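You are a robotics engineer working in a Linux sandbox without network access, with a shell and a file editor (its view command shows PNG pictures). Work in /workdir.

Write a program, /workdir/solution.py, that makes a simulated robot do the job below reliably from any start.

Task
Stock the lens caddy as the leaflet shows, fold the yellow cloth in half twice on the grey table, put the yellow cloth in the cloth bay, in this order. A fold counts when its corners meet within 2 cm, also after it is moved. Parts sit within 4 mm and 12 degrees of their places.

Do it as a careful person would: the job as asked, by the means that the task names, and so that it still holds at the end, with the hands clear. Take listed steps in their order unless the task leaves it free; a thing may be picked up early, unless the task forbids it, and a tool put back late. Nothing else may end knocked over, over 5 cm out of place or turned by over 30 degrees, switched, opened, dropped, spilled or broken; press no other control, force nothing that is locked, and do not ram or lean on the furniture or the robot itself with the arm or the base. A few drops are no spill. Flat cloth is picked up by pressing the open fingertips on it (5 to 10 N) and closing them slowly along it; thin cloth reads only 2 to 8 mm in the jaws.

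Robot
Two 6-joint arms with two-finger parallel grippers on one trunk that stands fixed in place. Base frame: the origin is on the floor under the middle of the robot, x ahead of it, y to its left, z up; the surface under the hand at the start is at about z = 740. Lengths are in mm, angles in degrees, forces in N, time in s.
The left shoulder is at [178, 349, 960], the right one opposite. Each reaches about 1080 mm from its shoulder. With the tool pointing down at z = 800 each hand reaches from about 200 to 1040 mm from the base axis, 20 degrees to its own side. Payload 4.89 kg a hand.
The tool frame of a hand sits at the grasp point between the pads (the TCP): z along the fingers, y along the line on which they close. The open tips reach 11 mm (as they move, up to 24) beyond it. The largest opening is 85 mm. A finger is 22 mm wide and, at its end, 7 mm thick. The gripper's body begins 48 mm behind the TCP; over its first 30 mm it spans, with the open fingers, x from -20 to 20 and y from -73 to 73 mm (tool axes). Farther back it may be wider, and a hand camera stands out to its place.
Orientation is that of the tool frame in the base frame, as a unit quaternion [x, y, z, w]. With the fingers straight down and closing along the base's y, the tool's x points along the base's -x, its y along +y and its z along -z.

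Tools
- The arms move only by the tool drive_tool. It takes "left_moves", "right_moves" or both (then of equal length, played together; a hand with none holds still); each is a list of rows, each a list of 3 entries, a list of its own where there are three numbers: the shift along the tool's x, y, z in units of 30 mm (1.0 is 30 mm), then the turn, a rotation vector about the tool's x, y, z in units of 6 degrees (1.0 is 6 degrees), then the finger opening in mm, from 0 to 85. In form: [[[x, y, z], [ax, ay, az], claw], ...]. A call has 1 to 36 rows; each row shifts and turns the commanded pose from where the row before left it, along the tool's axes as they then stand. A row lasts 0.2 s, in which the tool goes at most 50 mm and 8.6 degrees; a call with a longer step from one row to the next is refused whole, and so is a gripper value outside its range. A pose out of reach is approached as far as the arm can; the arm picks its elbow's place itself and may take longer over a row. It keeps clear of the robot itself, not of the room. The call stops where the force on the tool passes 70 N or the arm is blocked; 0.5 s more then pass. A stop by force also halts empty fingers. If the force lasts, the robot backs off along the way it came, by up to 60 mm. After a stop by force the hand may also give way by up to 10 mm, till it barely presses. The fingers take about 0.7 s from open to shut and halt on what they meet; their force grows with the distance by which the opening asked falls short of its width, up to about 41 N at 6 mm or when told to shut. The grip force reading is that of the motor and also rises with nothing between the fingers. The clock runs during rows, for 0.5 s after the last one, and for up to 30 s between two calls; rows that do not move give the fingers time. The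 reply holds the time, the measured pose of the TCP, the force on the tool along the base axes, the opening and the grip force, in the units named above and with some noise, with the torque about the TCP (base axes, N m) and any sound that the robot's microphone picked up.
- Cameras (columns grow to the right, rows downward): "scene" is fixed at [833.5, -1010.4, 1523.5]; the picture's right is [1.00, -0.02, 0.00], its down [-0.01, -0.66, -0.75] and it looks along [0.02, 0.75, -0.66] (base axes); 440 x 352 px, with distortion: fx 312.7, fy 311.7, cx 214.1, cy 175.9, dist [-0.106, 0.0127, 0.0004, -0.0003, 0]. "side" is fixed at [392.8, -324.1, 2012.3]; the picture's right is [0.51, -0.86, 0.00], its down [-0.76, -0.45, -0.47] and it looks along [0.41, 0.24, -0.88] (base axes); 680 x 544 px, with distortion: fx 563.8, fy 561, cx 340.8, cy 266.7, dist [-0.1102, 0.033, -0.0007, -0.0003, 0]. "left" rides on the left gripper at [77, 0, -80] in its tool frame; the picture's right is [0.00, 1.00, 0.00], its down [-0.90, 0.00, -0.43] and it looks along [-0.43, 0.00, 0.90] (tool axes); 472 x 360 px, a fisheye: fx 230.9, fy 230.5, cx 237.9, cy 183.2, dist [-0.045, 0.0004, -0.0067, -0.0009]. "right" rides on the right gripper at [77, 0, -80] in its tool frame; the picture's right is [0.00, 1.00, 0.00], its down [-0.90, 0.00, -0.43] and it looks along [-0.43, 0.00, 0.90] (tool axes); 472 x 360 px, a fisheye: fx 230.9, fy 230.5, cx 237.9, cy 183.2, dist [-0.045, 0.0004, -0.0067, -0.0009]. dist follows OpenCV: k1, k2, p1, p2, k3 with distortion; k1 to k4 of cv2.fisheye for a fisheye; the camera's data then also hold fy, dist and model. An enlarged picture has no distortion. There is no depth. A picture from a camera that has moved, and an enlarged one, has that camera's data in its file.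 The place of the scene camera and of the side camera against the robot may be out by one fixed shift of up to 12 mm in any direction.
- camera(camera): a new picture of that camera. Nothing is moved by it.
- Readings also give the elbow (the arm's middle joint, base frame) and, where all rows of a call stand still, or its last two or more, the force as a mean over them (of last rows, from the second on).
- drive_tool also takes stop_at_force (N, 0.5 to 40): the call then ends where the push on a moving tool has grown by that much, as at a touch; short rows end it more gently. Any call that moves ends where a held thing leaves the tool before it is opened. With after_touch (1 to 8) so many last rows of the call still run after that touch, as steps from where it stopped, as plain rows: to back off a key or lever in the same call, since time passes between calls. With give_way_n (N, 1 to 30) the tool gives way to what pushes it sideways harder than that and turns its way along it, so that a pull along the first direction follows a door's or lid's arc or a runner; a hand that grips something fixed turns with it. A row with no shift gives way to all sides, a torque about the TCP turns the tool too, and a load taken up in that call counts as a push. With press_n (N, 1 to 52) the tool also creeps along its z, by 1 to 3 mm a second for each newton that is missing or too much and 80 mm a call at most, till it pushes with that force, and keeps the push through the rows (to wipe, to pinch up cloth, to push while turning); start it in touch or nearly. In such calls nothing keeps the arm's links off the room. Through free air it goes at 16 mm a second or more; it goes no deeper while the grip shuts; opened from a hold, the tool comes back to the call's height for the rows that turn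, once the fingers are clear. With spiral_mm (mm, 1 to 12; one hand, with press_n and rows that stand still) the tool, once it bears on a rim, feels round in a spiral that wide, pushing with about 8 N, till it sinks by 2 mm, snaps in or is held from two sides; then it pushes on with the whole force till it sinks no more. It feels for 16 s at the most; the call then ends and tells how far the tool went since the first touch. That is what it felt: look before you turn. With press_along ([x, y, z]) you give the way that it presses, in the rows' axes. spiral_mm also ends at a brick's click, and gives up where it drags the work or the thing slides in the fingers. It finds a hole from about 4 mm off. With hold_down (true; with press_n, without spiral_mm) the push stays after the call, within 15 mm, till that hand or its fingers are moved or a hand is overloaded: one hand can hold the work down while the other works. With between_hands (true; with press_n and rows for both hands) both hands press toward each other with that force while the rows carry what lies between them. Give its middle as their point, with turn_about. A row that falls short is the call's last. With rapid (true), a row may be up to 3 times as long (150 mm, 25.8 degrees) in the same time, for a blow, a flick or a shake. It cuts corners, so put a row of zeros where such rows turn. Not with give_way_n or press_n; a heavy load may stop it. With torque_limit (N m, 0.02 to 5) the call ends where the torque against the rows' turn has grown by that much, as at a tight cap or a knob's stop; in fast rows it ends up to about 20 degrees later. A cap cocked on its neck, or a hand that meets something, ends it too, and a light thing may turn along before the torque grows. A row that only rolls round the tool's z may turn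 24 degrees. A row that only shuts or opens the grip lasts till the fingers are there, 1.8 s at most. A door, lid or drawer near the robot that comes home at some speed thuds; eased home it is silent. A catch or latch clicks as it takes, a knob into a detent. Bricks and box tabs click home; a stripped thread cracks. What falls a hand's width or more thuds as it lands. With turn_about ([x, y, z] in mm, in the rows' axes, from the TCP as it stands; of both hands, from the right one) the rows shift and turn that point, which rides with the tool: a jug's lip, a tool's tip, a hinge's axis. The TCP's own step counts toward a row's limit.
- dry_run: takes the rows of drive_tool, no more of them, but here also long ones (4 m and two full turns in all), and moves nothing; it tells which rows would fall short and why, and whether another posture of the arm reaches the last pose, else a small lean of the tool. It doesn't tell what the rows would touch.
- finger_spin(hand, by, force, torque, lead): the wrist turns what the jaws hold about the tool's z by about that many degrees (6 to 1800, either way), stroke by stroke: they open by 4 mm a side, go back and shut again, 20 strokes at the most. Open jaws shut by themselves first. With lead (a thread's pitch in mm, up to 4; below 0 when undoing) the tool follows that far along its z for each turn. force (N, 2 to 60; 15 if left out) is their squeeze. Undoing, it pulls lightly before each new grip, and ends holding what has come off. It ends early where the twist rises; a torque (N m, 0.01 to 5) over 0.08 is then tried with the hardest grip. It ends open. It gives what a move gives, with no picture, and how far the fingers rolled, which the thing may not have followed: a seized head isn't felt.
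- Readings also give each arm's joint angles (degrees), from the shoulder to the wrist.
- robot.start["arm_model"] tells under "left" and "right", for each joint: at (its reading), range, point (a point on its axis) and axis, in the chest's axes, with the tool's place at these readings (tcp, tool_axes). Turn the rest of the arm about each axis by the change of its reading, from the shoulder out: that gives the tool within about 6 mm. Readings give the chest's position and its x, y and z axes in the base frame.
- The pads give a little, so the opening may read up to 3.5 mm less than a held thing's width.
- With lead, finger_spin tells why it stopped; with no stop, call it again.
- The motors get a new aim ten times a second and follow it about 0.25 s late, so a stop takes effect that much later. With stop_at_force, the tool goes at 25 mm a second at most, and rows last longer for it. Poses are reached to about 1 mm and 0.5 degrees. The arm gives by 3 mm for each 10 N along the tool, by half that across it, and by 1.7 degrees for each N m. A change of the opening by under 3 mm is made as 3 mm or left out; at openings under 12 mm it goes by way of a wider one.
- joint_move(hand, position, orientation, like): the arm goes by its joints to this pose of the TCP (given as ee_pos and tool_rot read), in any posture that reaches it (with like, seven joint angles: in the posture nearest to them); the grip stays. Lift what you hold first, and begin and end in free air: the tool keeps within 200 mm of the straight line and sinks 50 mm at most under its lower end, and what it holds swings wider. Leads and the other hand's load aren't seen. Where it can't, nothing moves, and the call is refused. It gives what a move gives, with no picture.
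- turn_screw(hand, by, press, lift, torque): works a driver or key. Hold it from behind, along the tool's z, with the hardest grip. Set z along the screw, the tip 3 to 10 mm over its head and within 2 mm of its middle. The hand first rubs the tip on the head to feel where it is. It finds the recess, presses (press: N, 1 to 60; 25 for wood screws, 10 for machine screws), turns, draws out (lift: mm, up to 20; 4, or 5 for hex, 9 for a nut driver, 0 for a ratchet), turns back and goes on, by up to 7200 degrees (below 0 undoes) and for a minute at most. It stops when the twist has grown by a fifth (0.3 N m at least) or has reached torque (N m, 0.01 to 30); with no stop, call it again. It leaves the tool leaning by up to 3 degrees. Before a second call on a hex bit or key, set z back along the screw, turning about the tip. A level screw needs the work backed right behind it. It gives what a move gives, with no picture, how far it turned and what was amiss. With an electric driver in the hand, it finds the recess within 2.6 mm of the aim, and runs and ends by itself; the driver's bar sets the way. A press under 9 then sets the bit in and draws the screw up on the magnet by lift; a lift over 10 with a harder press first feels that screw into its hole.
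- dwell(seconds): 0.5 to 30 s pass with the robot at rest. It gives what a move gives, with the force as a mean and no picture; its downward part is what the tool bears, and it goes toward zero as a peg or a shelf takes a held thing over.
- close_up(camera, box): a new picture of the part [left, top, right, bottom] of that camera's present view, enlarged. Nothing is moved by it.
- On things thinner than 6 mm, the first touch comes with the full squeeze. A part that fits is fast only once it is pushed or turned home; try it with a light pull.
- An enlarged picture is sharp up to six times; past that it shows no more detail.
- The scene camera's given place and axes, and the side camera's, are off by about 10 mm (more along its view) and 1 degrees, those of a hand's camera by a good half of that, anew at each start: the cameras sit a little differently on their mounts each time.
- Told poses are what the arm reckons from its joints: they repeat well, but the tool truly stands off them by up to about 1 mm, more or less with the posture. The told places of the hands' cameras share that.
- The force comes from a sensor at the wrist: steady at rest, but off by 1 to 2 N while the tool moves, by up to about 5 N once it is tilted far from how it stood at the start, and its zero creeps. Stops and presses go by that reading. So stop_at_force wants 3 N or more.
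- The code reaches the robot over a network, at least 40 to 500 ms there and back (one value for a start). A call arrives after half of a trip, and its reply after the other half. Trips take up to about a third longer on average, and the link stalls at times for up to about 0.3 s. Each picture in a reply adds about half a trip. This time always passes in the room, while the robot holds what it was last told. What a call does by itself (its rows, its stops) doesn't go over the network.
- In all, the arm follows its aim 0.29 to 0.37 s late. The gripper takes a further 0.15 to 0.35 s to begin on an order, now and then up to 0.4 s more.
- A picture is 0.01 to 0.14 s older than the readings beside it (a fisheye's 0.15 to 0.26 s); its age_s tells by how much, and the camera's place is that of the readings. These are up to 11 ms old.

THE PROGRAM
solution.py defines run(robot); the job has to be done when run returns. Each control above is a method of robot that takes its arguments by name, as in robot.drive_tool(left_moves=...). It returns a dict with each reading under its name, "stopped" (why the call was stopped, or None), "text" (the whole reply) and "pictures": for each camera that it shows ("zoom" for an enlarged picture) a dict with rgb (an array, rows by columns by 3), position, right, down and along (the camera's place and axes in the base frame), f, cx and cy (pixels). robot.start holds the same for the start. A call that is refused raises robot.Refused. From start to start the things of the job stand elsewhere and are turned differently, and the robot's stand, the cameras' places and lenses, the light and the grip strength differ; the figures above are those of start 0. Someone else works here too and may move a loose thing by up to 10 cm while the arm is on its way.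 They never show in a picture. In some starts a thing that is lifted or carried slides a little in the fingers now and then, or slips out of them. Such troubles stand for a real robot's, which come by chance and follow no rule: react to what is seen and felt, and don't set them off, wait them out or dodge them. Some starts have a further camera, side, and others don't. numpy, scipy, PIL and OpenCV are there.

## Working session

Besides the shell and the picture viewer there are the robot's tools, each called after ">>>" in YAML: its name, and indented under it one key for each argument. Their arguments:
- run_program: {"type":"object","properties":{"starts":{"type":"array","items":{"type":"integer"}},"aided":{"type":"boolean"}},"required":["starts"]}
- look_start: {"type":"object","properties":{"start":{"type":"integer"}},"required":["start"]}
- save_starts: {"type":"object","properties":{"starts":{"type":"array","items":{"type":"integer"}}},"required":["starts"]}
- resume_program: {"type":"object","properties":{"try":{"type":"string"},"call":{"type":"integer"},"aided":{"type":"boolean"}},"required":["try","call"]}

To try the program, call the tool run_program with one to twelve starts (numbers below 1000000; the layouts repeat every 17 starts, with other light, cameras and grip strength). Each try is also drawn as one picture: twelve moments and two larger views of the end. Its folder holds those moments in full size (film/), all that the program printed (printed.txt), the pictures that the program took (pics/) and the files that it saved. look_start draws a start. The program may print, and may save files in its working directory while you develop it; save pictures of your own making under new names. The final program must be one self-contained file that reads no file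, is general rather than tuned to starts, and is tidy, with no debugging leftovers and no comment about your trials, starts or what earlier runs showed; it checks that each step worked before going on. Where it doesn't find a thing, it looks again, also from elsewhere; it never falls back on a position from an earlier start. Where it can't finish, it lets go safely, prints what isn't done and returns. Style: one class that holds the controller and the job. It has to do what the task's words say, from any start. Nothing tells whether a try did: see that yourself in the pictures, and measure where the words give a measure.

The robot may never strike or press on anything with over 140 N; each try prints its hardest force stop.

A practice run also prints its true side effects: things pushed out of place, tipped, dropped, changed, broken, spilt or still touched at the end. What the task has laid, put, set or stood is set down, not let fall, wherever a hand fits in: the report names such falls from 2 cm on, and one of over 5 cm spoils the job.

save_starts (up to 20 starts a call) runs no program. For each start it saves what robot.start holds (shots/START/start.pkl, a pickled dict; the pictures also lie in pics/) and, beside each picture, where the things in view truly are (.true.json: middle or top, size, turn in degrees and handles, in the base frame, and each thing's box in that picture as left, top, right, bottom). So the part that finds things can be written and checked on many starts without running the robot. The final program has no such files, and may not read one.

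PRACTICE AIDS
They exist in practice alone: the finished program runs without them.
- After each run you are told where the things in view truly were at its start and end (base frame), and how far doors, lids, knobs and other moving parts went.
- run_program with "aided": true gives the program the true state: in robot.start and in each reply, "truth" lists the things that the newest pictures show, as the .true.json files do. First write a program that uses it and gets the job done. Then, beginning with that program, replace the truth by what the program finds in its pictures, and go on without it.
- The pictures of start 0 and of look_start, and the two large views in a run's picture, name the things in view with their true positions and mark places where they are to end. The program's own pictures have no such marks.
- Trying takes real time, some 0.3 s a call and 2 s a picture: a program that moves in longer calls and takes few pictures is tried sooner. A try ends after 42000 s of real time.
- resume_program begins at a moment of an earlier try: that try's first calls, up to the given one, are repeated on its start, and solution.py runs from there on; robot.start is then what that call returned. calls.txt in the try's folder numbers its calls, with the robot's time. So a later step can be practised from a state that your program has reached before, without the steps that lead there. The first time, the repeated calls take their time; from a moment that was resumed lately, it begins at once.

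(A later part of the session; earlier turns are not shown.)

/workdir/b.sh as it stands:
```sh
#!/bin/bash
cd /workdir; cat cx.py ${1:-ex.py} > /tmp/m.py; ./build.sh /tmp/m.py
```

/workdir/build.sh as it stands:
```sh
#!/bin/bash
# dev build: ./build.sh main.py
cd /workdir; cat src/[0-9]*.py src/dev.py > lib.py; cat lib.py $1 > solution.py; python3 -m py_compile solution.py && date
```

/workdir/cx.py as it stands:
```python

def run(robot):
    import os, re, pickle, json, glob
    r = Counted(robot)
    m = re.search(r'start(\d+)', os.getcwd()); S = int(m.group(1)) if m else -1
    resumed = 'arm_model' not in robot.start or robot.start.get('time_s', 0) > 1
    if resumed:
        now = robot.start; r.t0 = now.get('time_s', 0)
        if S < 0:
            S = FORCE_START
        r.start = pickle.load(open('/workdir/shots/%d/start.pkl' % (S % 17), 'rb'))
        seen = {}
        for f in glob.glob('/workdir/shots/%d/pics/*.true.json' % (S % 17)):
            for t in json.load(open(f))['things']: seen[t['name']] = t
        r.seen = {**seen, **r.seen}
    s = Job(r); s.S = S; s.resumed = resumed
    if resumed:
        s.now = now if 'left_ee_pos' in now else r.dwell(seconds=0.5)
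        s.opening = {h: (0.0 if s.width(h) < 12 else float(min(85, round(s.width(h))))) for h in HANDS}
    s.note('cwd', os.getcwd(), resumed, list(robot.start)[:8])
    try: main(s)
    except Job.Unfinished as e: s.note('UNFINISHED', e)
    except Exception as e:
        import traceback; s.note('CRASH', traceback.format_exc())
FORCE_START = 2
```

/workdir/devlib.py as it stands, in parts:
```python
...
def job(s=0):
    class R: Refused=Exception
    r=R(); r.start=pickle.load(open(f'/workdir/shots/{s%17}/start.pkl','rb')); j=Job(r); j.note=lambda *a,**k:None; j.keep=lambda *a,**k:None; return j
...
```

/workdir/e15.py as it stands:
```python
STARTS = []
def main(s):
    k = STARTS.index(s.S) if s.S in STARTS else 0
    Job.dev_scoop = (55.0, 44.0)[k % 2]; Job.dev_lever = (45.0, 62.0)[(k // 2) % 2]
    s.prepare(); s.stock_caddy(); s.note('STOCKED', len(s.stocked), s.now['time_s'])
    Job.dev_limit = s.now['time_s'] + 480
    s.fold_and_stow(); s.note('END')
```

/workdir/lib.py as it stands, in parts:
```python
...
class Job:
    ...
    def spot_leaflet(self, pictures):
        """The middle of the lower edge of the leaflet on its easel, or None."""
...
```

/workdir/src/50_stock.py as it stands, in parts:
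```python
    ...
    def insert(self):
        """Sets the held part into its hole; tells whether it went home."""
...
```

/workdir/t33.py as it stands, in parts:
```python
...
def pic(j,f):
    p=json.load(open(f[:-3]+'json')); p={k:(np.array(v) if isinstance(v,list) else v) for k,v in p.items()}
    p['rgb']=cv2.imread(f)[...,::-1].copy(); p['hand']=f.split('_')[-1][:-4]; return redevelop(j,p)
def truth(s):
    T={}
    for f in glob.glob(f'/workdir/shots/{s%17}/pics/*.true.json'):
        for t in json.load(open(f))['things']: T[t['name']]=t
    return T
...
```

```bash
cd /workdir && cat > /tmp/t.py <<'EOF'
import sys; sys.path.insert(0,'/workdir')
from t33 import *
for d in sorted(glob.glob('runs/009_*')+glob.glob('runs/010_*')):
    s=int(d.split('start')[1]); j=job(s); tc=np.array(truth(s)['grey table']['top'])
    j.table=np.array([tc[:2]-[242,585],tc[:2]+[242,585]])
    j.note=lambda *a,**k:print(d,np.round(a[1]-tc-[47,-370,0]) if a[1] is not None else None,round(a[2],2),end=' ')
    ps=[pic(j,f) for f in sorted(glob.glob(d+'/pics/*_right.png'))[1:3]]
    t=time.time(); j.spot_leaflet(ps); print(round(time.time()-t,1))
EOF
python3 /tmp/t.py; cat src/50_stock.py
```

```text
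runs/009_start0 [  1. -10.   0.] 0.42 0.4
runs/009_start1 [  6. -10.   0.] 0.49 0.4
runs/009_start2 [1. 0. 0.] 0.48 0.4
runs/009_start4 [-4. -5.  0.] 0.57 0.4
runs/009_start5 [ 1. -5.  0.] 0.43 0.4
runs/009_start6 [6. 0. 0.] 0.44 0.4
runs/010_start1 [  6. -10.   0.] 0.49 0.4
runs/010_start2 [1. 0. 0.] 0.48 0.4
runs/010_start4 [-4. -5.  0.] 0.57 0.4
runs/010_start6 [6. 0. 0.] 0.44 0.4
runs/010_start7 [1. 5. 0.] 0.6 0.4
runs/010_start8 [-4.  0.  0.] 0.46 0.4
    # ------------------------------------------------------- stocking the caddy

    def obstacles(self, name):
        """Points on the caddy and on every part but this one."""
        top = self.plane(-CADDY_HALF, CADDY_HALF + 1, 7.0, CADDY_TOP).reshape(-1, 3)
        wall = (CADDY_HALF - np.abs(top[:, :2])).min(1) < 5
        foam = top[top[:, 1] < BAY_MIDDLE[1] - BAY_HALF[1]] - (CADDY_TOP - FOAM_TOP) * UP
        parts = [self.surface(other, body) for other, body in self.parts.items() if other != name]
        return np.vstack([self.in_caddy(top[wall]), self.in_caddy(foam), self.heap, *parts])

    def grasp(self, name, foot, yaw, pitch):
        """The pose that has an upright part at this place between the pads."""
        height, width = PARTS[name]["hold"]
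        pose = np.array([0, 0, 0, yaw, pitch, 0], float)
        lean = np.radians(abs(pitch))
        pinch = foot + (height + 10 * np.cos(lean) + 11 * np.sin(lean)) * UP
        pose[:3] = pinch - self.attitude(pose).apply((self.tip_length(width) - 10) * UP)
        return pose

    def room(self, pose, opening, points):
        """The room round the working hand on its way down to a pose, up to 12 mm; below zero it can't go there."""
        way = [self.raised(pose, by) for by in (0, 15, 35, 60, 125)]
        if self.corners(pose, opening)[:, 2].min() < TABLE_Z + 1:
            return -1.0
        if not all(self.fits(WORKER, passed, 0, opening) for passed in way):
            return -1.0
        return min(12.0, *(self.gap(passed, opening, points) for passed in way[:4]))

    def roomiest(self, name, pose_at, opening):
        """Of the poses that a function gives for each yaw, the one with the most room, and that room."""
        place = pose_at(0)[:3]
        points = self.obstacles(name)
        points = points[np.linalg.norm(points[:, :2] - place[:2], axis=1) < 260]
        poses = {turn: pose_at(self.bearing(WORKER, place) + turn) for turn in range(-140, 141, 10)}
        rooms = {turn: self.room(pose, opening, points) - abs(turn) / 100 for turn, pose in poses.items()}
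        turn = max(rooms, key=rooms.get)
        return rooms[turn], poses[turn]

    def plan(self, name):
        """The pose and opening with which to pick a part so that it can also be set into its hole."""
        width, plans = PARTS[name]["hold"][1], []
        for pitch in (0, 10, -10, 20, -20, 30, 40):
            put = self.roomiest(name, lambda yaw: self.grasp(name, self.hole(name), yaw, pitch), width + RELEASE)[0]
            for spare in (18, 9):
                room, pose = self.roomiest(name, lambda yaw: self.grasp(name, self.parts[name][0], yaw, pitch), width + spare)
                if room > -0.9:
                    plans.append((min(room, put + 2, spare / 2) - abs(pitch) / 10, pose, width + spare))
            if plans and max(plan[0] for plan in plans) > 5:
                break
        self.note("plan", name, *max(plans, key=lambda plan: plan[0], default=[None]))
        return max(plans, key=lambda plan: plan[0])[1:] if plans else None

    def unmoved(self, picture):
        """Whether the loose parts in this picture still are where they were seen."""
        for name, body in self.parts.items():
            clear = self.without(picture, set(self.parts) - {name})
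            if name not in self.stocked and self.shows(clear, self.surface(name, body)):
                if self.search(picture, self.part_shape(name), body, 8, 2.0)[1] < 0.2:
                    self.note("moved", name, picture=picture, shape=self.part_shape(name), body=body)
                    return False
        return True

    def pick(self, name):
        """Takes an upright part up; tells whether it is in the hand."""
        found = self.inspect(name, self.parts[name], 14)
        if found is None or not self.unmoved(self.look(WORKER)):
            return False
        self.parts[name] = found
        plan = self.plan(name)
        if plan is None:
            return False
        pose, self.opening[WORKER] = plan
        height = PARTS[name]["hold"][0]
        if self.travel(WORKER, self.raised(pose, CARRY - height), pose[2] + CARRY, rest=2):
            return False
        for rise in (self.height(name) + 8 - height, 0):
            found = self.fit_part(name, self.look(WORKER, self.around(name, self.parts[name], 8)), self.parts[name], 8)
            if found is not None:
                self.parts[name] = found
                pose = self.grasp(name, found[0], *pose[3:5])
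            if found is None or self.lower(self.raised(pose, rise)) > 2:
                self.go(WORKER, self.raised(pose, CARRY))
                return False
        return self.take(name)

    def lower(self, pose, step=5.0):
        """Brings the working hand over a pose and down to it till it touches; returns the height left."""
        over = np.r_[pose[:2], self.pose(WORKER)[2], pose[3:]]
        self.go(WORKER, over, pose, step=step, rest=2, stop_at_force=6)
        return self.pose(WORKER)[2] - pose[2]

    def take(self, name):
        """Shuts the fingers on a part and lifts it; tells whether it came along."""
        self.jaws({WORKER: PARTS[name]["hold"][1] - SQUEEZE}, 5)
        self.note("grip", name, self.width(WORKER), self.now[WORKER + "_grip_force"], self.now[WORKER + "_force"])
        here, (foot, rotation) = self.pose(WORKER), self.parts[name]
        back = self.attitude(here).inv()
        axis = self.unit(back.apply(rotation.apply(UP)) * [1, 0, 1])
        swing = Rotation.from_euler("y", np.arctan2(axis[0], axis[2]))
        self.held, self.in_hand = name, (back.apply(foot - here[:3]) * [1, 0, 1], swing)
        if self.holds():
            self.go(WORKER, self.raised(here, 10), step=5.0)
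        if self.holds():
            self.go(WORKER, self.raised(here, TABLE_Z + CARRY - min(foot[2], here[2])), step=25.0, rest=2)
        return self.holds()

    def holds(self):
        """Whether the jaws still stand on the part. If they don't, the hand is opened and drawn up."""
        if self.held and "left the tool" in (self.now["stopped"] or ""):
            self.jaws({WORKER: self.opening[WORKER]}, 4)
        if self.held and not self.opening[WORKER] + 1.0 < self.width(WORKER) < PARTS[self.held]["hold"][1] + 7:
            self.note("LOST", self.held, self.width(WORKER), self.pose(WORKER))
            self.let_go()
        return self.held is not None

    def let_go(self):
        """Opens the fingers a little and draws them straight up."""
        self.jaws({WORKER: max(PARTS[self.held]["hold"][1], self.width(WORKER)) + RELEASE}, 4)
        self.held = None
        here = self.pose(WORKER)
        self.go(WORKER, self.raised(here, max(0.0, TABLE_Z + 165 - here[2])), step=25.0, rest=2)

    def carried(self):
        """The held part as it stands in the room now."""
        pose = self.pose(WORKER)
        rotation = self.attitude(pose)
        self.parts[self.held] = pose[:3] + rotation.apply(self.in_hand[0]), rotation * self.in_hand[1]
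        return self.parts[self.held]

    def fit_held(self, picture):
        """Sees how far the part has slid in the fingers; tells whether it could be made out."""
        name = self.held
        pose, outline = self.pose(WORKER), self.part_shape(name)
        rotation = self.attitude(pose)
        pinch, (foot, upright) = pose[:3] + rotation.apply(12 * UP), self.carried()
        squash = max(0.0, 1 - (self.width(WORKER) + 1.2) / PARTS[name]["hold"][1])
        across = upright.inv().apply(rotation.apply([0, 1, 0]))

        def shape(picture, body):
            points, tangents, _ = outline(picture, body)
            points = points - squash * np.outer(points @ across, across)
            telling = np.abs(tangents @ across) > 0.6
            telling |= np.arange(len(points)) % 4 == 0
            return points[telling], tangents[telling], {}

        slides = self.plane((-8, -8), (8.1, 18), 1.0, 0)[..., [0, 2, 1]]
        fits = []
        for tilt in (0, -6, 6, -12, 12, -18, 18):
            swing = Rotation.from_rotvec(rotation.apply([0, tilt, 0]), degrees=True)
            start = pinch + swing.apply(foot - pinch), swing * upright
            scores = self.sweep(picture, shape, start, rotation.apply(slides.reshape(-1, 3)), 1.0)
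            scores = scores.reshape(slides.shape[:2])
            peaks = scores == ndimage.maximum_filter(scores, 4)
            for slide in slides[peaks][np.argsort(-scores[peaks])[:1 if tilt else 4]]:
                body = start[0] + rotation.apply(slide), start[1]
                body, quality = self.align(picture, shape, body, [0.5, 0, 0.5, 0, 1 if tilt else 0, 0], (1.0,), rotation)
                score = self.sweep(picture, shape, body, np.zeros((1, 3)), 0.5)[0] + quality / 3
                fits.append((score - 0.004 * np.linalg.norm(slide) - (0.07 + 0.003 * abs(tilt) if tilt else 0), quality, tilt, body))
        score, quality, tilt, body = max(fits, key=lambda fit: fit[0])
        self.note("held", name, score, quality, rotation.inv().apply(body[0] - foot), tilt, self.width(WORKER), picture=picture, shape=shape, body=body)
        if score < 0.45:
            return False
        self.in_hand = rotation.inv().apply(body[0] - pose[:3]), rotation.inv() * body[1]
        self.carried()
        return True

    def placing(self, foot, yaw, tilt=0.0):
        """The pose at this yaw that has the held part's foot at a place, upright or at a tilt."""
        axis = self.in_hand[1].apply(UP)
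        upright = np.degrees(np.arctan2(-axis[0], -axis[2]))
        pose = np.array([0, 0, 0, yaw, upright - np.sign(upright) * tilt, 0])
        pose[:3] = foot - self.attitude(pose).apply(self.in_hand[0])
        return pose

    def insert(self):
        """Sets the held part into its hole; tells whether it went home."""
        name = self.held
        for _ in range(2):
            room, pose = self.roomiest(name, lambda yaw: self.placing(self.hole(name), yaw), PARTS[name]["hold"][1] + RELEASE)
            pose = self.raised(pose, CARRY)
            if room < -0.9 or self.travel(WORKER, pose, pose[2], step=30.0, rest=2) or not self.holds():
                return False
            picture = self.look(WORKER)
            self.fit_held(picture)
            if self.follow_caddy(picture, 12):
                break
            self.find_things()
        else:
            return False
        for rise in (FOAM_TOP + 8, FOAM_TOP + 2):
            if self.lower(self.placing(self.hole(name) + rise * UP, pose[3])) > 2:
                self.go(WORKER, self.raised(self.pose(WORKER), 6), rest=2)
            if not self.holds():
                return False
            view = [self.around(name, self.carried(), 8), self.around(name, (self.hole(name), self.caddy[1]), 30)]
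            picture = self.look(WORKER, np.vstack(view))
            self.fit_held(picture)
            if not self.follow_caddy(picture, 4) and not self.follow_caddy(self.look(WORKER), 8):
                return False
        home = self.placing(self.hole(name), pose[3])
        self.settle(WORKER, self.raised(home, FOAM_TOP))
        left = self.lower(self.raised(home, -4), 2.0) - 4
        self.note("insert", name, self.pose(WORKER) - home, self.now[WORKER + "_force"])
        if left > 5 and self.holds():
            down = self.attitude(home).inv().apply(-UP).tolist()
            self.drive({WORKER: self.still(WORKER, 4)}, press_n=9, spiral_mm=4, press_along=down)
            self.note("spiral", self.pose(WORKER) - home)
        return self.holds() and self.pose(WORKER)[2] < home[2] + 7

    def seated(self, name, picture):
        """Whether a picture shows a part sitting upright at the bottom of its hole."""
        shape, home = self.part_shape(name), (self.hole(name), Rotation.identity())
        self.parts[name] = home
        nearer = [other for other in self.parts if other != name and self.height(other) > self.height(name) - 25]
        clear = self.without(picture, nearer)
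        body, quality = self.align(clear, shape, home, [1, 1, 2, 1, 1, 0])
        score = self.sweep(clear, shape, body, np.zeros((1, 3)), 1.5)[0]
        top = self.height(name) * UP
        miss = body[0] + body[1].apply(top) - home[0] - top
        self.note("seated", name, score, quality, miss, self.tilt(body), picture=picture, shape=shape, body=body)
        return quality > 0.55 and score > 0.25 and np.hypot(*miss[:2]) < 5.5 and miss[2] < 8 and self.tilt(body) < 8

    def check_seat(self, name):
        """Looks, from one side after another, whether a part sits in its hole, and keeps the count."""
        home = self.hole(name), self.caddy[1]
        self.stocked.discard(name)
        for turn in (0, 90, -90):
            if self.go_see(home[0] + 40 * UP, 240, turn, 15) and self.seated(name, self.look(WORKER, self.around(name, home, 15))):
                self.stocked.add(name)
                return True
        return False

    def set_down(self):
        """Stands the held part on a free place of the table, or lays it there if it can't be turned so far."""
        name, here = self.held, self.pose(WORKER)
        self.go(WORKER, self.raised(here, max(0.0, TRAVEL_Z - here[2])), step=25.0, rest=2)
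        if not self.holds():
            return
        self.fit_held(self.look(WORKER))
        tilt, radius = (0, 0) if abs(self.placing(here[:3], 0)[4]) < 72 else (90, PARTS[name]["hole"][2] - 1)
        places = self.plane(self.table[1] - [np.ptp(self.table[:, 0]) - 70, 680], self.table[1] - 70, 20.0, TABLE_Z).reshape(-1, 3)
        free = np.linalg.norm(places[:, None, :2] - self.obstacles(name)[::3, :2], axis=-1).min(1)
        free *= [self.ground(place) == TABLE_Z for place in places]
        order = np.argsort(np.linalg.norm(places - here[:3], axis=1) / 20 - np.minimum(free, 85))
        options = [self.roomiest(name, lambda yaw: self.placing(place + radius * UP, yaw, tilt), PARTS[name]["hold"][1] + RELEASE)
                   for place in places[order[:24:3]]]
        pose = max(options, key=lambda option: min(option[0], 8))[1]
        self.travel(WORKER, self.raised(pose, CARRY), step=25.0, rest=2)
        if self.holds():
            self.fit_held(self.look(WORKER))
            pose = self.placing(self.carried()[0] * [1, 1, 0] + (TABLE_Z + radius) * UP, pose[3], tilt)
            self.lower(self.raised(pose, 12))
            self.lower(self.raised(pose, -12), 2.0)
        if self.holds():
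            self.note("set down", name, self.carried()[0], self.tilt(self.carried()), self.pose(WORKER))
            self.let_go()

    def take_fallen(self, name):
        """Takes a fallen part up in a way that lets the hand turn it upright; tells whether it is held."""
        body, (height, width) = self.parts[name], PARTS[name]["hold"]
        axis, points, plans = body[1].apply(UP), self.obstacles(name), []
        floor = self.surface(name, body)[:, 2].min() + 2.5
        for yaw in self.wrap(self.heading(axis) + np.arange(0, 360, 30), self.bearing(WORKER, body[0])):
            ahead, aside, up = self.turn(-yaw).apply(axis)
            swing = np.degrees(np.arctan2(ahead, up))
            swing -= 90 * np.sign(swing) * (abs(swing) > 125)
            for pitch, along, spare in product(range(-60, 61, 10), (8, 0, 16), (22, 12)):
                if abs(aside) < 0.1 and -66 < pitch + swing < 52:
                    pose = np.array([0, 0, 0, yaw, pitch, 0], float)
                    pose[:3] = body[0] + (height + along) * axis - self.attitude(pose).apply((self.tip_length(width) - 10) * UP)
                    lift = max(0.0, floor - self.corners(pose, width)[:32, 2].min())
                    room = self.room(self.raised(pose, lift), width + spare, points)
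                    ease = min(room, spare / 2) - max(abs(pitch), abs(pitch + swing)) / 10 - abs(along - 8) / 8
                    plans += [(ease, self.raised(pose, lift), width + spare)] if room >= 0 else []
        self.note("fallen plan", name, *max(plans, key=lambda plan: plan[0], default=[None]))
        if not plans:
            return False
        _, pose, self.opening[WORKER] = max(plans, key=lambda plan: plan[0])
        if self.travel(WORKER, self.raised(pose, CARRY)) or self.lower(pose) > 4:
            self.go(WORKER, self.raised(pose, CARRY))
            return False
        return self.take(name)

    def stock(self, name):
        """Puts one part into its hole; tells whether it sits there."""
        for attempt in range(7):
            if attempt or name not in self.parts:
                self.opening[WORKER] = 85.0
                self.note("again", name, picture=self.look(WORKER))
                self.find_things()
            if name not in self.parts:
                if attempt > 1:
                    return False
            elif np.linalg.norm(self.parts[name][0] - self.hole(name)) < 6 and self.check_seat(name):
                return True
            elif self.tilt(self.parts[name]) > 8:
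                self.take_fallen(name)
            elif self.pick(name) and self.insert():
                self.let_go()
                if self.check_seat(name):
                    return True
            if self.holds():
                self.set_down()
        return False
```

```bash
cd /workdir && sed -i 's/^STARTS = .*/STARTS = [34, 35, 36, 37, 39, 40, 42, 43, 45, 46, 47, 49]/' e15.py && ./b.sh e15.py && python3 -c "import solution" && python3 -m pyflakes solution.py 2>/dev/null | head
```

```text
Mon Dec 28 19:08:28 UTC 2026
```

>>> run_program:
  starts: [34,35,36,37,39,40,42,43,45,46,47,49]
  aided: true

```text
start 34: the program ran to its end; ended at 1632 s after 698 calls; force stops 0; side effects: none; picture: runs/042_start34/film.png
truly, at the start (base frame, mm): lens caddy middle [888.0, 132.0, 754.0], turned -106.0 degrees; spare lens middle [679.0, 311.0, 761.0], turned 109.0 degrees; air blower middle [642.0, 235.0, 789.0], turned 8.0 degrees; wipes tin middle [851.0, 449.0, 768.0], turned 130.0 degrees; lens fluid bottle middle [952.0, 482.0, 780.0], turned 16.0 degrees; swab tube middle [1010.0, 310.0, 778.0], turned 74.0 degrees; lens brush middle [784.0, 340.0, 778.0], turned 14.0 degrees; inspection torch middle [857.0, 318.0, 777.0], turned 77.0 degrees; yellow cloth middle [820.0, -127.0, 756.0], its own corners [[799.0, -12.0, 742.0], [812.0, -98.0, 741.0], [911.0, -201.0, 741.0], [759.0, -139.0, 741.0]], 26% lying open; grey table top [849.0, -55.0, 740.0], turned -90.0 degrees; cloth bay top [955.0, 113.0, 744.0], turned -106.0 degrees
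truly, at the end (base frame, mm): lens caddy middle [891.0, 139.0, 754.0], turned -104.0 degrees; spare lens middle [853.0, 205.0, 765.0], turned 156.0 degrees; air blower middle [837.0, 142.0, 793.0], turned -49.0 degrees; wipes tin middle [888.0, 440.0, 768.0], turned 22.0 degrees; lens fluid bottle middle [787.0, 230.0, 784.0], turned 91.0 degrees; swab tube middle [775.0, 184.0, 782.0], turned 116.0 degrees; lens brush middle [765.0, 143.0, 782.0], turned -110.0 degrees; inspection torch middle [755.0, 103.0, 781.0], turned -8.0 degrees; yellow cloth middle [761.0, -101.0, 743.0], its own corners [[877.0, 25.0, 741.0], [638.0, -30.0, 741.0], [640.0, -183.0, 741.0], [889.0, -170.0, 745.0]], 79% lying open; grey table top [849.0, -55.0, 740.0], turned -90.0 degrees; cloth bay top [958.0, 122.0, 744.0], turned -104.0 degrees; leaflet middle [990.0, -433.0, 873.0], turned -91.0 degrees

start 35: the program ran to its end; ended at 966 s after 444 calls; force stops 0; side effects: none; picture: runs/042_start35/film.png
truly, at the start (base frame, mm): lens caddy middle [747.0, 116.0, 754.0], turned -105.0 degrees; spare lens middle [621.0, 337.0, 761.0], turned -152.0 degrees; air blower middle [508.0, 125.0, 789.0], turned -51.0 degrees; wipes tin middle [744.0, 332.0, 768.0], turned -39.0 degrees; lens fluid bottle middle [516.0, 258.0, 780.0], turned 106.0 degrees; swab tube middle [533.0, 204.0, 778.0], turned -127.0 degrees; lens brush middle [687.0, 279.0, 778.0], turned 57.0 degrees; inspection torch middle [868.0, 274.0, 777.0], turned -145.0 degrees; yellow cloth middle [609.0, -264.0, 754.0], its own corners [[617.0, -139.0, 742.0], [644.0, -228.0, 741.0], [659.0, -372.0, 741.0], [596.0, -252.0, 778.0]], 21% lying open; grey table top [699.0, -155.0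, 740.0], turned -90.0 degrees; cloth bay top [813.0, 98.0, 744.0], turned -105.0 degrees
truly, at the end (base frame, mm): lens caddy middle [746.0, 116.0, 754.0], turned -105.0 degrees; spare lens middle [707.0, 182.0, 765.0], turned -107.0 degrees; air blower middle [691.0, 121.0, 793.0], turned -68.0 degrees; wipes tin middle [678.0, 69.0, 772.0], turned -112.0 degrees; lens fluid bottle middle [642.0, 208.0, 784.0], turned -148.0 degrees; swab tube middle [631.0, 162.0, 782.0], turned -179.0 degrees; lens brush middle [620.0, 122.0, 782.0], turned -69.0 degrees; inspection torch middle [608.0, 81.0, 781.0], turned -105.0 degrees; yellow cloth middle [540.0, -122.0, 743.0], its own corners [[486.0, 8.0, 741.0], [489.0, 8.0, 742.0], [474.0, -243.0, 742.0], [479.0, -243.0, 741.0]], 48% lying open; grey table top [699.0, -155.0, 740.0], turned -90.0 degrees; cloth bay top [813.0, 98.0, 744.0], turned -105.0 degrees

start 36: the program ran to its end; ended at 335 s after 148 calls; force stops 0; side effects: none; picture: runs/042_start36/film.png
truly, at the start (base frame, mm): lens caddy middle [814.0, 152.0, 754.0], turned -91.0 degrees; spare lens middle [566.0, 1.0, 761.0], turned -147.0 degrees; air blower middle [735.0, -4.0, 789.0], turned 119.0 degrees; wipes tin middle [647.0, 381.0, 768.0], turned -11.0 degrees; lens fluid bottle middle [581.0, 194.0, 780.0], turned -120.0 degrees; swab tube middle [595.0, 300.0, 778.0], turned -64.0 degrees; lens brush middle [785.0, 368.0, 778.0], turned -169.0 degrees; inspection torch middle [861.0, 303.0, 777.0], turned -105.0 degrees; yellow cloth middle [665.0, -258.0, 756.0], its own corners [[654.0, -147.0, 743.0], [656.0, -233.0, 741.0], [717.0, -368.0, 743.0], [676.0, -225.0, 764.0]], 25% lying open;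 grey table top [749.0, -155.0, 740.0], turned -90.0 degrees; cloth bay top [883.0, 150.0, 744.0], turned -91.0 degrees; leaflet middle [893.0, -525.0, 873.0], turned -90.0 degrees
truly, at the end (base frame, mm): lens caddy middle [809.0, 158.0, 754.0], turned -91.0 degrees; spare lens middle [756.0, 212.0, 773.0], turned 174.0 degrees; air blower middle [765.0, 138.0, 797.0], turned 87.0 degrees; wipes tin middle [647.0, 381.0, 768.0], turned -11.0 degrees; lens fluid bottle middle [581.0, 194.0, 780.0], turned -120.0 degrees; swab tube middle [595.0, 300.0, 778.0], turned -64.0 degrees; lens brush middle [785.0, 368.0, 778.0], turned -169.0 degrees; inspection torch middle [861.0, 303.0, 777.0], turned -105.0 degrees; yellow cloth middle [665.0, -258.0, 756.0], its own corners [[654.0, -147.0, 743.0], [656.0, -233.0, 741.0], [717.0, -368.0, 743.0], [676.0, -225.0, 764.0]], 25% lying open; grey table top [749.0, -155.0, 740.0], turned -90.0 degrees; cloth bay top [878.0, 157.0, 744.0], turned -91.0 degrees

start 37: the program ran to its end; ended at 1903 s after 883 calls; force stops 0; side effects: none; picture: runs/042_start37/film.png
truly, at the start (base frame, mm): lens caddy middle [835.0, 209.0, 754.0], turned 176.0 degrees; spare lens middle [625.0, 73.0, 761.0], turned -116.0 degrees; air blower middle [813.0, 422.0, 789.0], turned 110.0 degrees; wipes tin middle [602.0, 405.0, 768.0], turned 57.0 degrees; lens fluid bottle middle [791.0, 492.0, 780.0], turned 76.0 degrees; swab tube middle [879.0, 474.0, 778.0], turned 68.0 degrees; lens brush middle [743.0, 431.0, 778.0], turned 92.0 degrees; inspection torch middle [681.0, 417.0, 777.0], turned 58.0 degrees; yellow cloth middle [739.0, -146.0, 756.0], its own corners [[701.0, -50.0, 741.0],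 [745.0, -137.0, 741.0], [813.0, -233.0, 741.0], [791.0, -96.0, 741.0]], 30% lying open; grey table top [799.0, -55.0, 740.0], turned -90.0 degrees; cloth bay top [830.0, 140.0, 744.0], turned 176.0 degrees
truly, at the end (base frame, mm): lens caddy middle [835.0, 209.0, 754.0], turned 176.0 degrees; spare lens middle [893.0, 259.0, 765.0], turned -98.0 degrees; air blower middle [827.0, 263.0, 793.0], turned 134.0 degrees; wipes tin middle [602.0, 405.0, 768.0], turned 57.0 degrees; lens fluid bottle middle [906.0, 328.0, 784.0], turned 53.0 degrees; swab tube middle [857.0, 332.0, 782.0], turned 58.0 degrees; lens brush middle [816.0, 334.0, 782.0], turned 64.0 degrees; inspection torch middle [774.0, 337.0, 781.0], turned 49.0 degrees; yellow cloth middle [802.0, -79.0, 745.0], its own corners [[720.0, -97.0, 747.0], [732.0, -141.0, 741.0], [718.0, -96.0, 741.0], [734.0, -73.0, 746.0]], 30% lying open; grey table top [799.0, -55.0, 740.0], turned -90.0 degrees; cloth bay top [830.0, 140.0, 744.0], turned 176.0 degrees; leaflet middle [947.0, -427.0, 873.0], turned -90.0 degrees

start 39: the program ran to its end; ended at 1036 s after 522 calls; force stops 0; side effects: none; picture: runs/042_start39/film.png
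truly, at the start (base frame, mm): lens caddy middle [845.0, 165.0, 754.0], turned -86.0 degrees; spare lens middle [634.0, -50.0, 761.0], turned 116.0 degrees; air blower middle [633.0, 120.0, 789.0], turned -175.0 degrees; wipes tin middle [638.0, 196.0, 768.0], turned -128.0 degrees; lens fluid bottle middle [604.0, 287.0, 780.0], turned 99.0 degrees; swab tube middle [777.0, 333.0, 778.0], turned -30.0 degrees; lens brush middle [624.0, 51.0, 778.0], turned 107.0 degrees; inspection torch middle [713.0, -22.0, 777.0], turned 21.0 degrees; yellow cloth middle [735.0, -210.0, 754.0], its own corners [[701.0, -98.0, 742.0], [749.0, -162.0, 741.0], [813.0, -267.0, 741.0], [758.0, -213.0, 749.0]], 24% lying open; grey table top [799.0, -155.0, 740.0], turned -90.0 degrees; cloth bay top [914.0, 170.0, 744.0], turned -86.0 degrees
truly, at the end (base frame, mm): lens caddy middle [845.0, 165.0, 754.0], turned -86.0 degrees; spare lens middle [787.0, 217.0, 765.0], turned 79.0 degrees; air blower middle [792.0, 151.0, 793.0], turned -180.0 degrees; wipes tin middle [796.0, 97.0, 772.0], turned -173.0 degrees; lens fluid bottle middle [718.0, 221.0, 784.0], turned 14.0 degrees; swab tube middle [720.0, 171.0, 782.0], turned -84.0 degrees; lens brush middle [724.0, 131.0, 782.0], turned 26.0 degrees; inspection torch middle [726.0, 90.0, 781.0], turned -20.0 degrees; yellow cloth middle [923.0, 145.0, 750.0], its own corners [[977.0, 86.0, 750.0], [995.0, 98.0, 746.0], [1004.0, 110.0, 745.0], [975.0, 98.0, 745.0]], 25% lying open; grey table top [799.0, -155.0, 740.0], turned -90.0 degrees; cloth bay top [914.0, 170.0, 744.0], turned -86.0 degrees

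start 40: the program ran to its end; ended at 886 s after 419 calls; force stops 0; side effects: none; picture: runs/042_start40/film.png
truly, at the start (base frame, mm): lens caddy middle [796.0, 157.0, 754.0], turned -172.0 degrees; spare lens middle [637.0, 132.0, 761.0], turned -7.0 degrees; air blower middle [623.0, 394.0, 789.0], turned 94.0 degrees; wipes tin middle [688.0, 397.0, 768.0], turned -44.0 degrees; lens fluid bottle middle [644.0, -67.0, 780.0], turned -44.0 degrees; swab tube middle [584.0, 309.0, 778.0], turned -124.0 degrees; lens brush middle [648.0, 236.0, 778.0], turned -86.0 degrees; inspection torch middle [809.0, 433.0, 777.0], turned 118.0 degrees; yellow cloth middle [737.0, -190.0, 755.0], its own corners [[704.0, -82.0, 742.0], [724.0, -172.0, 741.0], [808.0, -261.0, 741.0], [763.0, -157.0, 741.0]], 26% lying open; grey table top [799.0, -105.0, 740.0], turned -90.0 degrees; cloth bay top [806.0, 89.0, 744.0], turned -172.0 degrees
truly, at the end (base frame, mm): lens caddy middle [796.0, 157.0, 754.0], turned -172.0 degrees; spare lens middle [843.0, 218.0, 765.0], turned 3.0 degrees; air blower middle [779.0, 208.0, 793.0], turned 75.0 degrees; wipes tin middle [725.0, 202.0, 772.0], turned -62.0 degrees; lens fluid bottle middle [842.0, 288.0, 784.0], turned -4.0 degrees; swab tube middle [793.0, 282.0, 782.0], turned -107.0 degrees; lens brush middle [752.0, 275.0, 782.0], turned -91.0 degrees; inspection torch middle [711.0, 271.0, 781.0], turned 104.0 degrees; yellow cloth middle [813.0, 61.0, 750.0], its own corners [[878.0, 13.0, 761.0], [878.0, 13.0, 764.0], [896.0, 46.0, 748.0], [877.0, 12.0, 753.0]], 25% lying open; grey table top [799.0, -105.0, 740.0], turned -90.0 degrees; cloth bay top [806.0, 89.0, 744.0], turned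 -172.0 degrees

start 42: the program ran to its end; ended at 926 s after 432 calls; force stops 0; side effects: none; picture: runs/042_start42/film.png
truly, at the start (base frame, mm): lens caddy middle [745.0, 207.0, 754.0], turned -112.0 degrees; spare lens middle [653.0, 470.0, 761.0], turned 120.0 degrees; air blower middle [487.0, 166.0, 789.0], turned -125.0 degrees; wipes tin middle [543.0, 401.0, 768.0], turned 8.0 degrees; lens fluid bottle middle [776.0, 454.0, 780.0], turned 22.0 degrees; swab tube middle [502.0, 342.0, 778.0], turned 29.0 degrees; lens brush middle [866.0, 415.0, 778.0], turned -115.0 degrees; inspection torch middle [492.0, 289.0, 777.0], turned 46.0 degrees; yellow cloth middle [603.0, -133.0, 758.0], its own corners [[613.0, -10.0, 742.0], [615.0, -103.0, 741.0], [648.0, -240.0, 741.0], [520.0, -163.0, 741.0]], 25% lying open; grey table top [699.0, -55.0, 740.0], turned -90.0 degrees; cloth bay top [809.0, 180.0, 744.0], turned -112.0 degrees
truly, at the end (base frame, mm): lens caddy middle [745.0, 207.0, 754.0], turned -112.0 degrees; spare lens middle [715.0, 278.0, 765.0], turned 152.0 degrees; air blower middle [692.0, 219.0, 793.0], turned -86.0 degrees; wipes tin middle [670.0, 168.0, 772.0], turned 33.0 degrees; lens fluid bottle middle [655.0, 312.0, 784.0], turned 82.0 degrees; swab tube middle [636.0, 268.0, 782.0], turned -70.0 degrees; lens brush middle [620.0, 229.0, 782.0], turned -70.0 degrees; inspection torch middle [605.0, 191.0, 781.0], turned 85.0 degrees; yellow cloth middle [801.0, 170.0, 750.0], its own corners [[794.0, 96.0, 745.0], [817.0, 83.0, 745.0], [866.0, 94.0, 745.0], [815.0, 99.0, 745.0]], 29% lying open; grey table top [699.0, -55.0, 740.0], turned -90.0 degrees; cloth bay top [809.0, 180.0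, 744.0], turned -112.0 degrees

start 43: the program ran to its end; ended at 1076 s after 458 calls; force stops 0; side effects: none; picture: runs/042_start43/film.png
truly, at the start (base frame, mm): lens caddy middle [741.0, 45.0, 754.0], turned -82.0 degrees; spare lens middle [555.0, -159.0, 761.0], turned -163.0 degrees; air blower middle [729.0, 277.0, 789.0], turned -51.0 degrees; wipes tin middle [707.0, 208.0, 768.0], turned 20.0 degrees; lens fluid bottle middle [884.0, 200.0, 780.0], turned -97.0 degrees; swab tube middle [534.0, 224.0, 778.0], turned 165.0 degrees; lens brush middle [479.0, 201.0, 778.0], turned -29.0 degrees; inspection torch middle [831.0, 240.0, 777.0], turned 28.0 degrees; yellow cloth middle [624.0, -297.0, 754.0], its own corners [[562.0, -198.0, 743.0], [619.0, -264.0, 741.0], [725.0, -345.0, 741.0], [615.0, -261.0, 762.0]], 25% lying open; grey table top [699.0, -205.0, 740.0], turned -90.0 degrees; cloth bay top [809.0, 54.0, 744.0], turned -82.0 degrees; leaflet middle [843.0, -575.0, 873.0], turned -90.0 degrees
truly, at the end (base frame, mm): lens caddy middle [741.0, 32.0, 754.0], turned -84.0 degrees; spare lens middle [681.0, 82.0, 765.0], turned 177.0 degrees; air blower middle [688.0, 17.0, 793.0], turned -93.0 degrees; wipes tin middle [695.0, -38.0, 772.0], turned -30.0 degrees; lens fluid bottle middle [610.0, 82.0, 784.0], turned -43.0 degrees; swab tube middle [616.0, 34.0, 782.0], turned 127.0 degrees; lens brush middle [620.0, -8.0, 782.0], turned -112.0 degrees; inspection torch middle [625.0, -49.0, 781.0], turned -29.0 degrees; yellow cloth middle [825.0, 24.0, 750.0], its own corners [[904.0, -30.0, 745.0], [904.0, -29.0, 750.0], [878.0, -19.0, 745.0], [881.0, -20.0, 745.0]], 27% lying open; grey table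 top [699.0, -205.0, 740.0], turned -90.0 degrees; cloth bay top [810.0, 40.0, 744.0], turned -84.0 degrees

start 45: the program ran to its end; ended at 1056 s after 479 calls; force stops 0; side effects: none; picture: runs/042_start45/film.png
truly, at the start (base frame, mm): lens caddy middle [810.0, 74.0, 754.0], turned 164.0 degrees; spare lens middle [598.0, -78.0, 761.0], turned -15.0 degrees; air blower middle [614.0, 99.0, 789.0], turned -22.0 degrees; wipes tin middle [591.0, 219.0, 768.0], turned 26.0 degrees; lens fluid bottle middle [780.0, 347.0, 780.0], turned -44.0 degrees; swab tube middle [570.0, 320.0, 778.0], turned 78.0 degrees; lens brush middle [842.0, 306.0, 778.0], turned -110.0 degrees; inspection torch middle [709.0, 349.0, 777.0], turned 149.0 degrees; yellow cloth middle [720.0, -227.0, 756.0], its own corners [[699.0, -112.0, 742.0], [712.0, -198.0, 741.0], [811.0, -301.0, 741.0], [659.0, -239.0, 741.0]], 26% lying open; grey table top [749.0, -155.0, 740.0], turned -90.0 degrees; cloth bay top [791.0, 7.0, 744.0], turned 164.0 degrees
truly, at the end (base frame, mm): lens caddy middle [810.0, 74.0, 754.0], turned 164.0 degrees; spare lens middle [877.0, 111.0, 765.0], turned 5.0 degrees; air blower middle [814.0, 129.0, 793.0], turned -16.0 degrees; wipes tin middle [763.0, 143.0, 772.0], turned 21.0 degrees; lens fluid bottle middle [904.0, 175.0, 784.0], turned -46.0 degrees; swab tube middle [858.0, 189.0, 782.0], turned 68.0 degrees; lens brush middle [817.0, 201.0, 782.0], turned -147.0 degrees; inspection torch middle [777.0, 212.0, 781.0], turned 141.0 degrees; yellow cloth middle [793.0, -17.0, 748.0], its own corners [[820.0, -89.0, 747.0], [817.0, -88.0, 762.0], [836.0, -93.0, 762.0], [857.0, -77.0, 751.0]], 28% lying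 open; grey table top [749.0, -155.0, 740.0], turned -90.0 degrees; cloth bay top [791.0, 8.0, 744.0], turned 164.0 degrees

start 46: the program ran to its end; ended at 1174 s after 638 calls; force stops 0; side effects: none; picture: runs/042_start46/film.png
truly, at the start (base frame, mm): lens caddy middle [828.0, 35.0, 754.0], turned -146.0 degrees; spare lens middle [610.0, -14.0, 761.0], turned -55.0 degrees; air blower middle [614.0, 171.0, 789.0], turned 38.0 degrees; wipes tin middle [817.0, 261.0, 768.0], turned -158.0 degrees; lens fluid bottle middle [666.0, 324.0, 780.0], turned -62.0 degrees; swab tube middle [774.0, 315.0, 778.0], turned -155.0 degrees; lens brush middle [699.0, 277.0, 778.0], turned -174.0 degrees; inspection torch middle [839.0, 317.0, 777.0], turned 9.0 degrees; yellow cloth middle [770.0, -277.0, 756.0], its own corners [[749.0, -162.0, 742.0], [762.0, -248.0, 741.0], [861.0, -351.0, 741.0], [709.0, -289.0, 741.0]], 26% lying open; grey table top [799.0, -205.0, 740.0], turned -90.0 degrees; cloth bay top [867.0, -22.0, 744.0], turned -146.0 degrees; leaflet middle [943.0, -575.0, 873.0], turned -90.0 degrees
truly, at the end (base frame, mm): lens caddy middle [833.0, 38.0, 754.0], turned -144.0 degrees; spare lens middle [845.0, 115.0, 765.0], turned -18.0 degrees; air blower middle [792.0, 75.0, 793.0], turned 46.0 degrees; wipes tin middle [817.0, 261.0, 768.0], turned -158.0 degrees; lens fluid bottle middle [811.0, 175.0, 784.0], turned -12.0 degrees; swab tube middle [772.0, 148.0, 782.0], turned -107.0 degrees; lens brush middle [738.0, 122.0, 782.0], turned -152.0 degrees; inspection torch middle [705.0, 98.0, 781.0], turned 30.0 degrees; yellow cloth middle [740.0, -232.0, 744.0], its own corners [[853.0, -178.0,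 764.0], [623.0, -158.0, 741.0], [624.0, -351.0, 749.0], [812.0, -342.0, 741.0]], 76% lying open; grey table top [799.0, -205.0, 740.0], turned -90.0 degrees; cloth bay top [874.0, -17.0, 744.0], turned -144.0 degrees; leaflet middle [944.0, -575.0, 873.0], turned -90.0 degrees

start 47: the program ran to its end; ended at 1355 s after 702 calls; force stops 0; side effects: none; picture: runs/042_start47/film.png
truly, at the start (base frame, mm): lens caddy middle [849.0, 214.0, 754.0], turned -86.0 degrees; spare lens middle [620.0, 156.0, 761.0], turned -5.0 degrees; air blower middle [842.0, 9.0, 789.0], turned 160.0 degrees; wipes tin middle [877.0, 406.0, 768.0], turned -119.0 degrees; lens fluid bottle middle [691.0, -8.0, 780.0], turned -122.0 degrees; swab tube middle [812.0, 375.0, 778.0], turned 122.0 degrees; lens brush middle [603.0, 360.0, 778.0], turned 131.0 degrees; inspection torch middle [570.0, 284.0, 777.0], turned 117.0 degrees; yellow cloth middle [721.0, -200.0, 753.0], its own corners [[715.0, -86.0, 742.0], [739.0, -167.0, 741.0], [782.0, -283.0, 741.0], [691.0, -196.0, 769.0]], 23% lying open; grey table top [799.0, -105.0, 740.0], turned -90.0 degrees; cloth bay top [918.0, 220.0, 744.0], turned -86.0 degrees
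truly, at the end (base frame, mm): lens caddy middle [849.0, 215.0, 754.0], turned -86.0 degrees; spare lens middle [790.0, 266.0, 765.0], turned -51.0 degrees; air blower middle [891.0, -5.0, 760.0], turned 72.0 degrees; wipes tin middle [798.0, 146.0, 772.0], turned 175.0 degrees; lens fluid bottle middle [721.0, 269.0, 784.0], turned -179.0 degrees; swab tube middle [723.0, 220.0, 782.0], turned 70.0 degrees; lens brush middle [727.0, 179.0, 782.0], turned 44.0 degrees; inspection torch middle [730.0, 138.0, 781.0], turned 55.0 degrees; yellow cloth middle [703.0, -321.0, 742.0], its own corners [[571.0, -207.0, 741.0], [590.0, -454.0, 741.0], [788.0, -432.0, 741.0], [822.0, -186.0, 741.0]], 92% lying open; grey table top [799.0, -105.0, 740.0], turned -90.0 degrees; cloth bay top [917.0, 220.0, 744.0], turned -86.0 degrees; leaflet middle [943.0, -475.0, 873.0], turned -90.0 degrees

start 49: the program ran to its end; ended at 1145 s after 493 calls; force stops 0; side effects: none; picture: runs/042_start49/film.png
truly, at the start (base frame, mm): lens caddy middle [850.0, 51.0, 754.0], turned -180.0 degrees; spare lens middle [681.0, -87.0, 761.0], turned -4.0 degrees; air blower middle [814.0, 274.0, 789.0], turned 100.0 degrees; wipes tin middle [603.0, -16.0, 768.0], turned -131.0 degrees; lens fluid bottle middle [943.0, 252.0, 780.0], turned 32.0 degrees; swab tube middle [689.0, 279.0, 778.0], turned -106.0 degrees; lens brush middle [590.0, 44.0, 778.0], turned -153.0 degrees; inspection torch middle [1009.0, 257.0, 777.0], turned 54.0 degrees; yellow cloth middle [770.0, -277.0, 756.0], its own corners [[749.0, -162.0, 742.0], [762.0, -248.0, 741.0], [861.0, -351.0, 741.0], [709.0, -289.0, 741.0]], 26% lying open; grey table top [799.0, -205.0,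 740.0], turned -90.0 degrees; cloth bay top [850.0, -18.0, 744.0], turned -180.0 degrees
truly, at the end (base frame, mm): lens caddy middle [855.0, 66.0, 754.0], turned -179.0 degrees; spare lens middle [910.0, 120.0, 765.0], turned 14.0 degrees; air blower middle [844.0, 120.0, 793.0], turned 89.0 degrees; wipes tin middle [790.0, 119.0, 772.0], turned -116.0 degrees; lens fluid bottle middle [917.0, 190.0, 784.0], turned 18.0 degrees; swab tube middle [868.0, 191.0, 782.0], turned -93.0 degrees; lens brush middle [826.0, 190.0, 782.0], turned -147.0 degrees; inspection torch middle [785.0, 189.0, 781.0], turned 47.0 degrees; yellow cloth middle [855.0, -16.0, 749.0], its own corners [[910.0, -76.0, 750.0], [912.0, -78.0, 745.0], [913.0, -79.0, 751.0], [909.0, -78.0, 751.0]], 25% lying open; grey table top [799.0, -205.0, 740.0], turned -90.0 degrees; cloth bay top [856.0, -3.0, 744.0], turned -179.0 degrees
```

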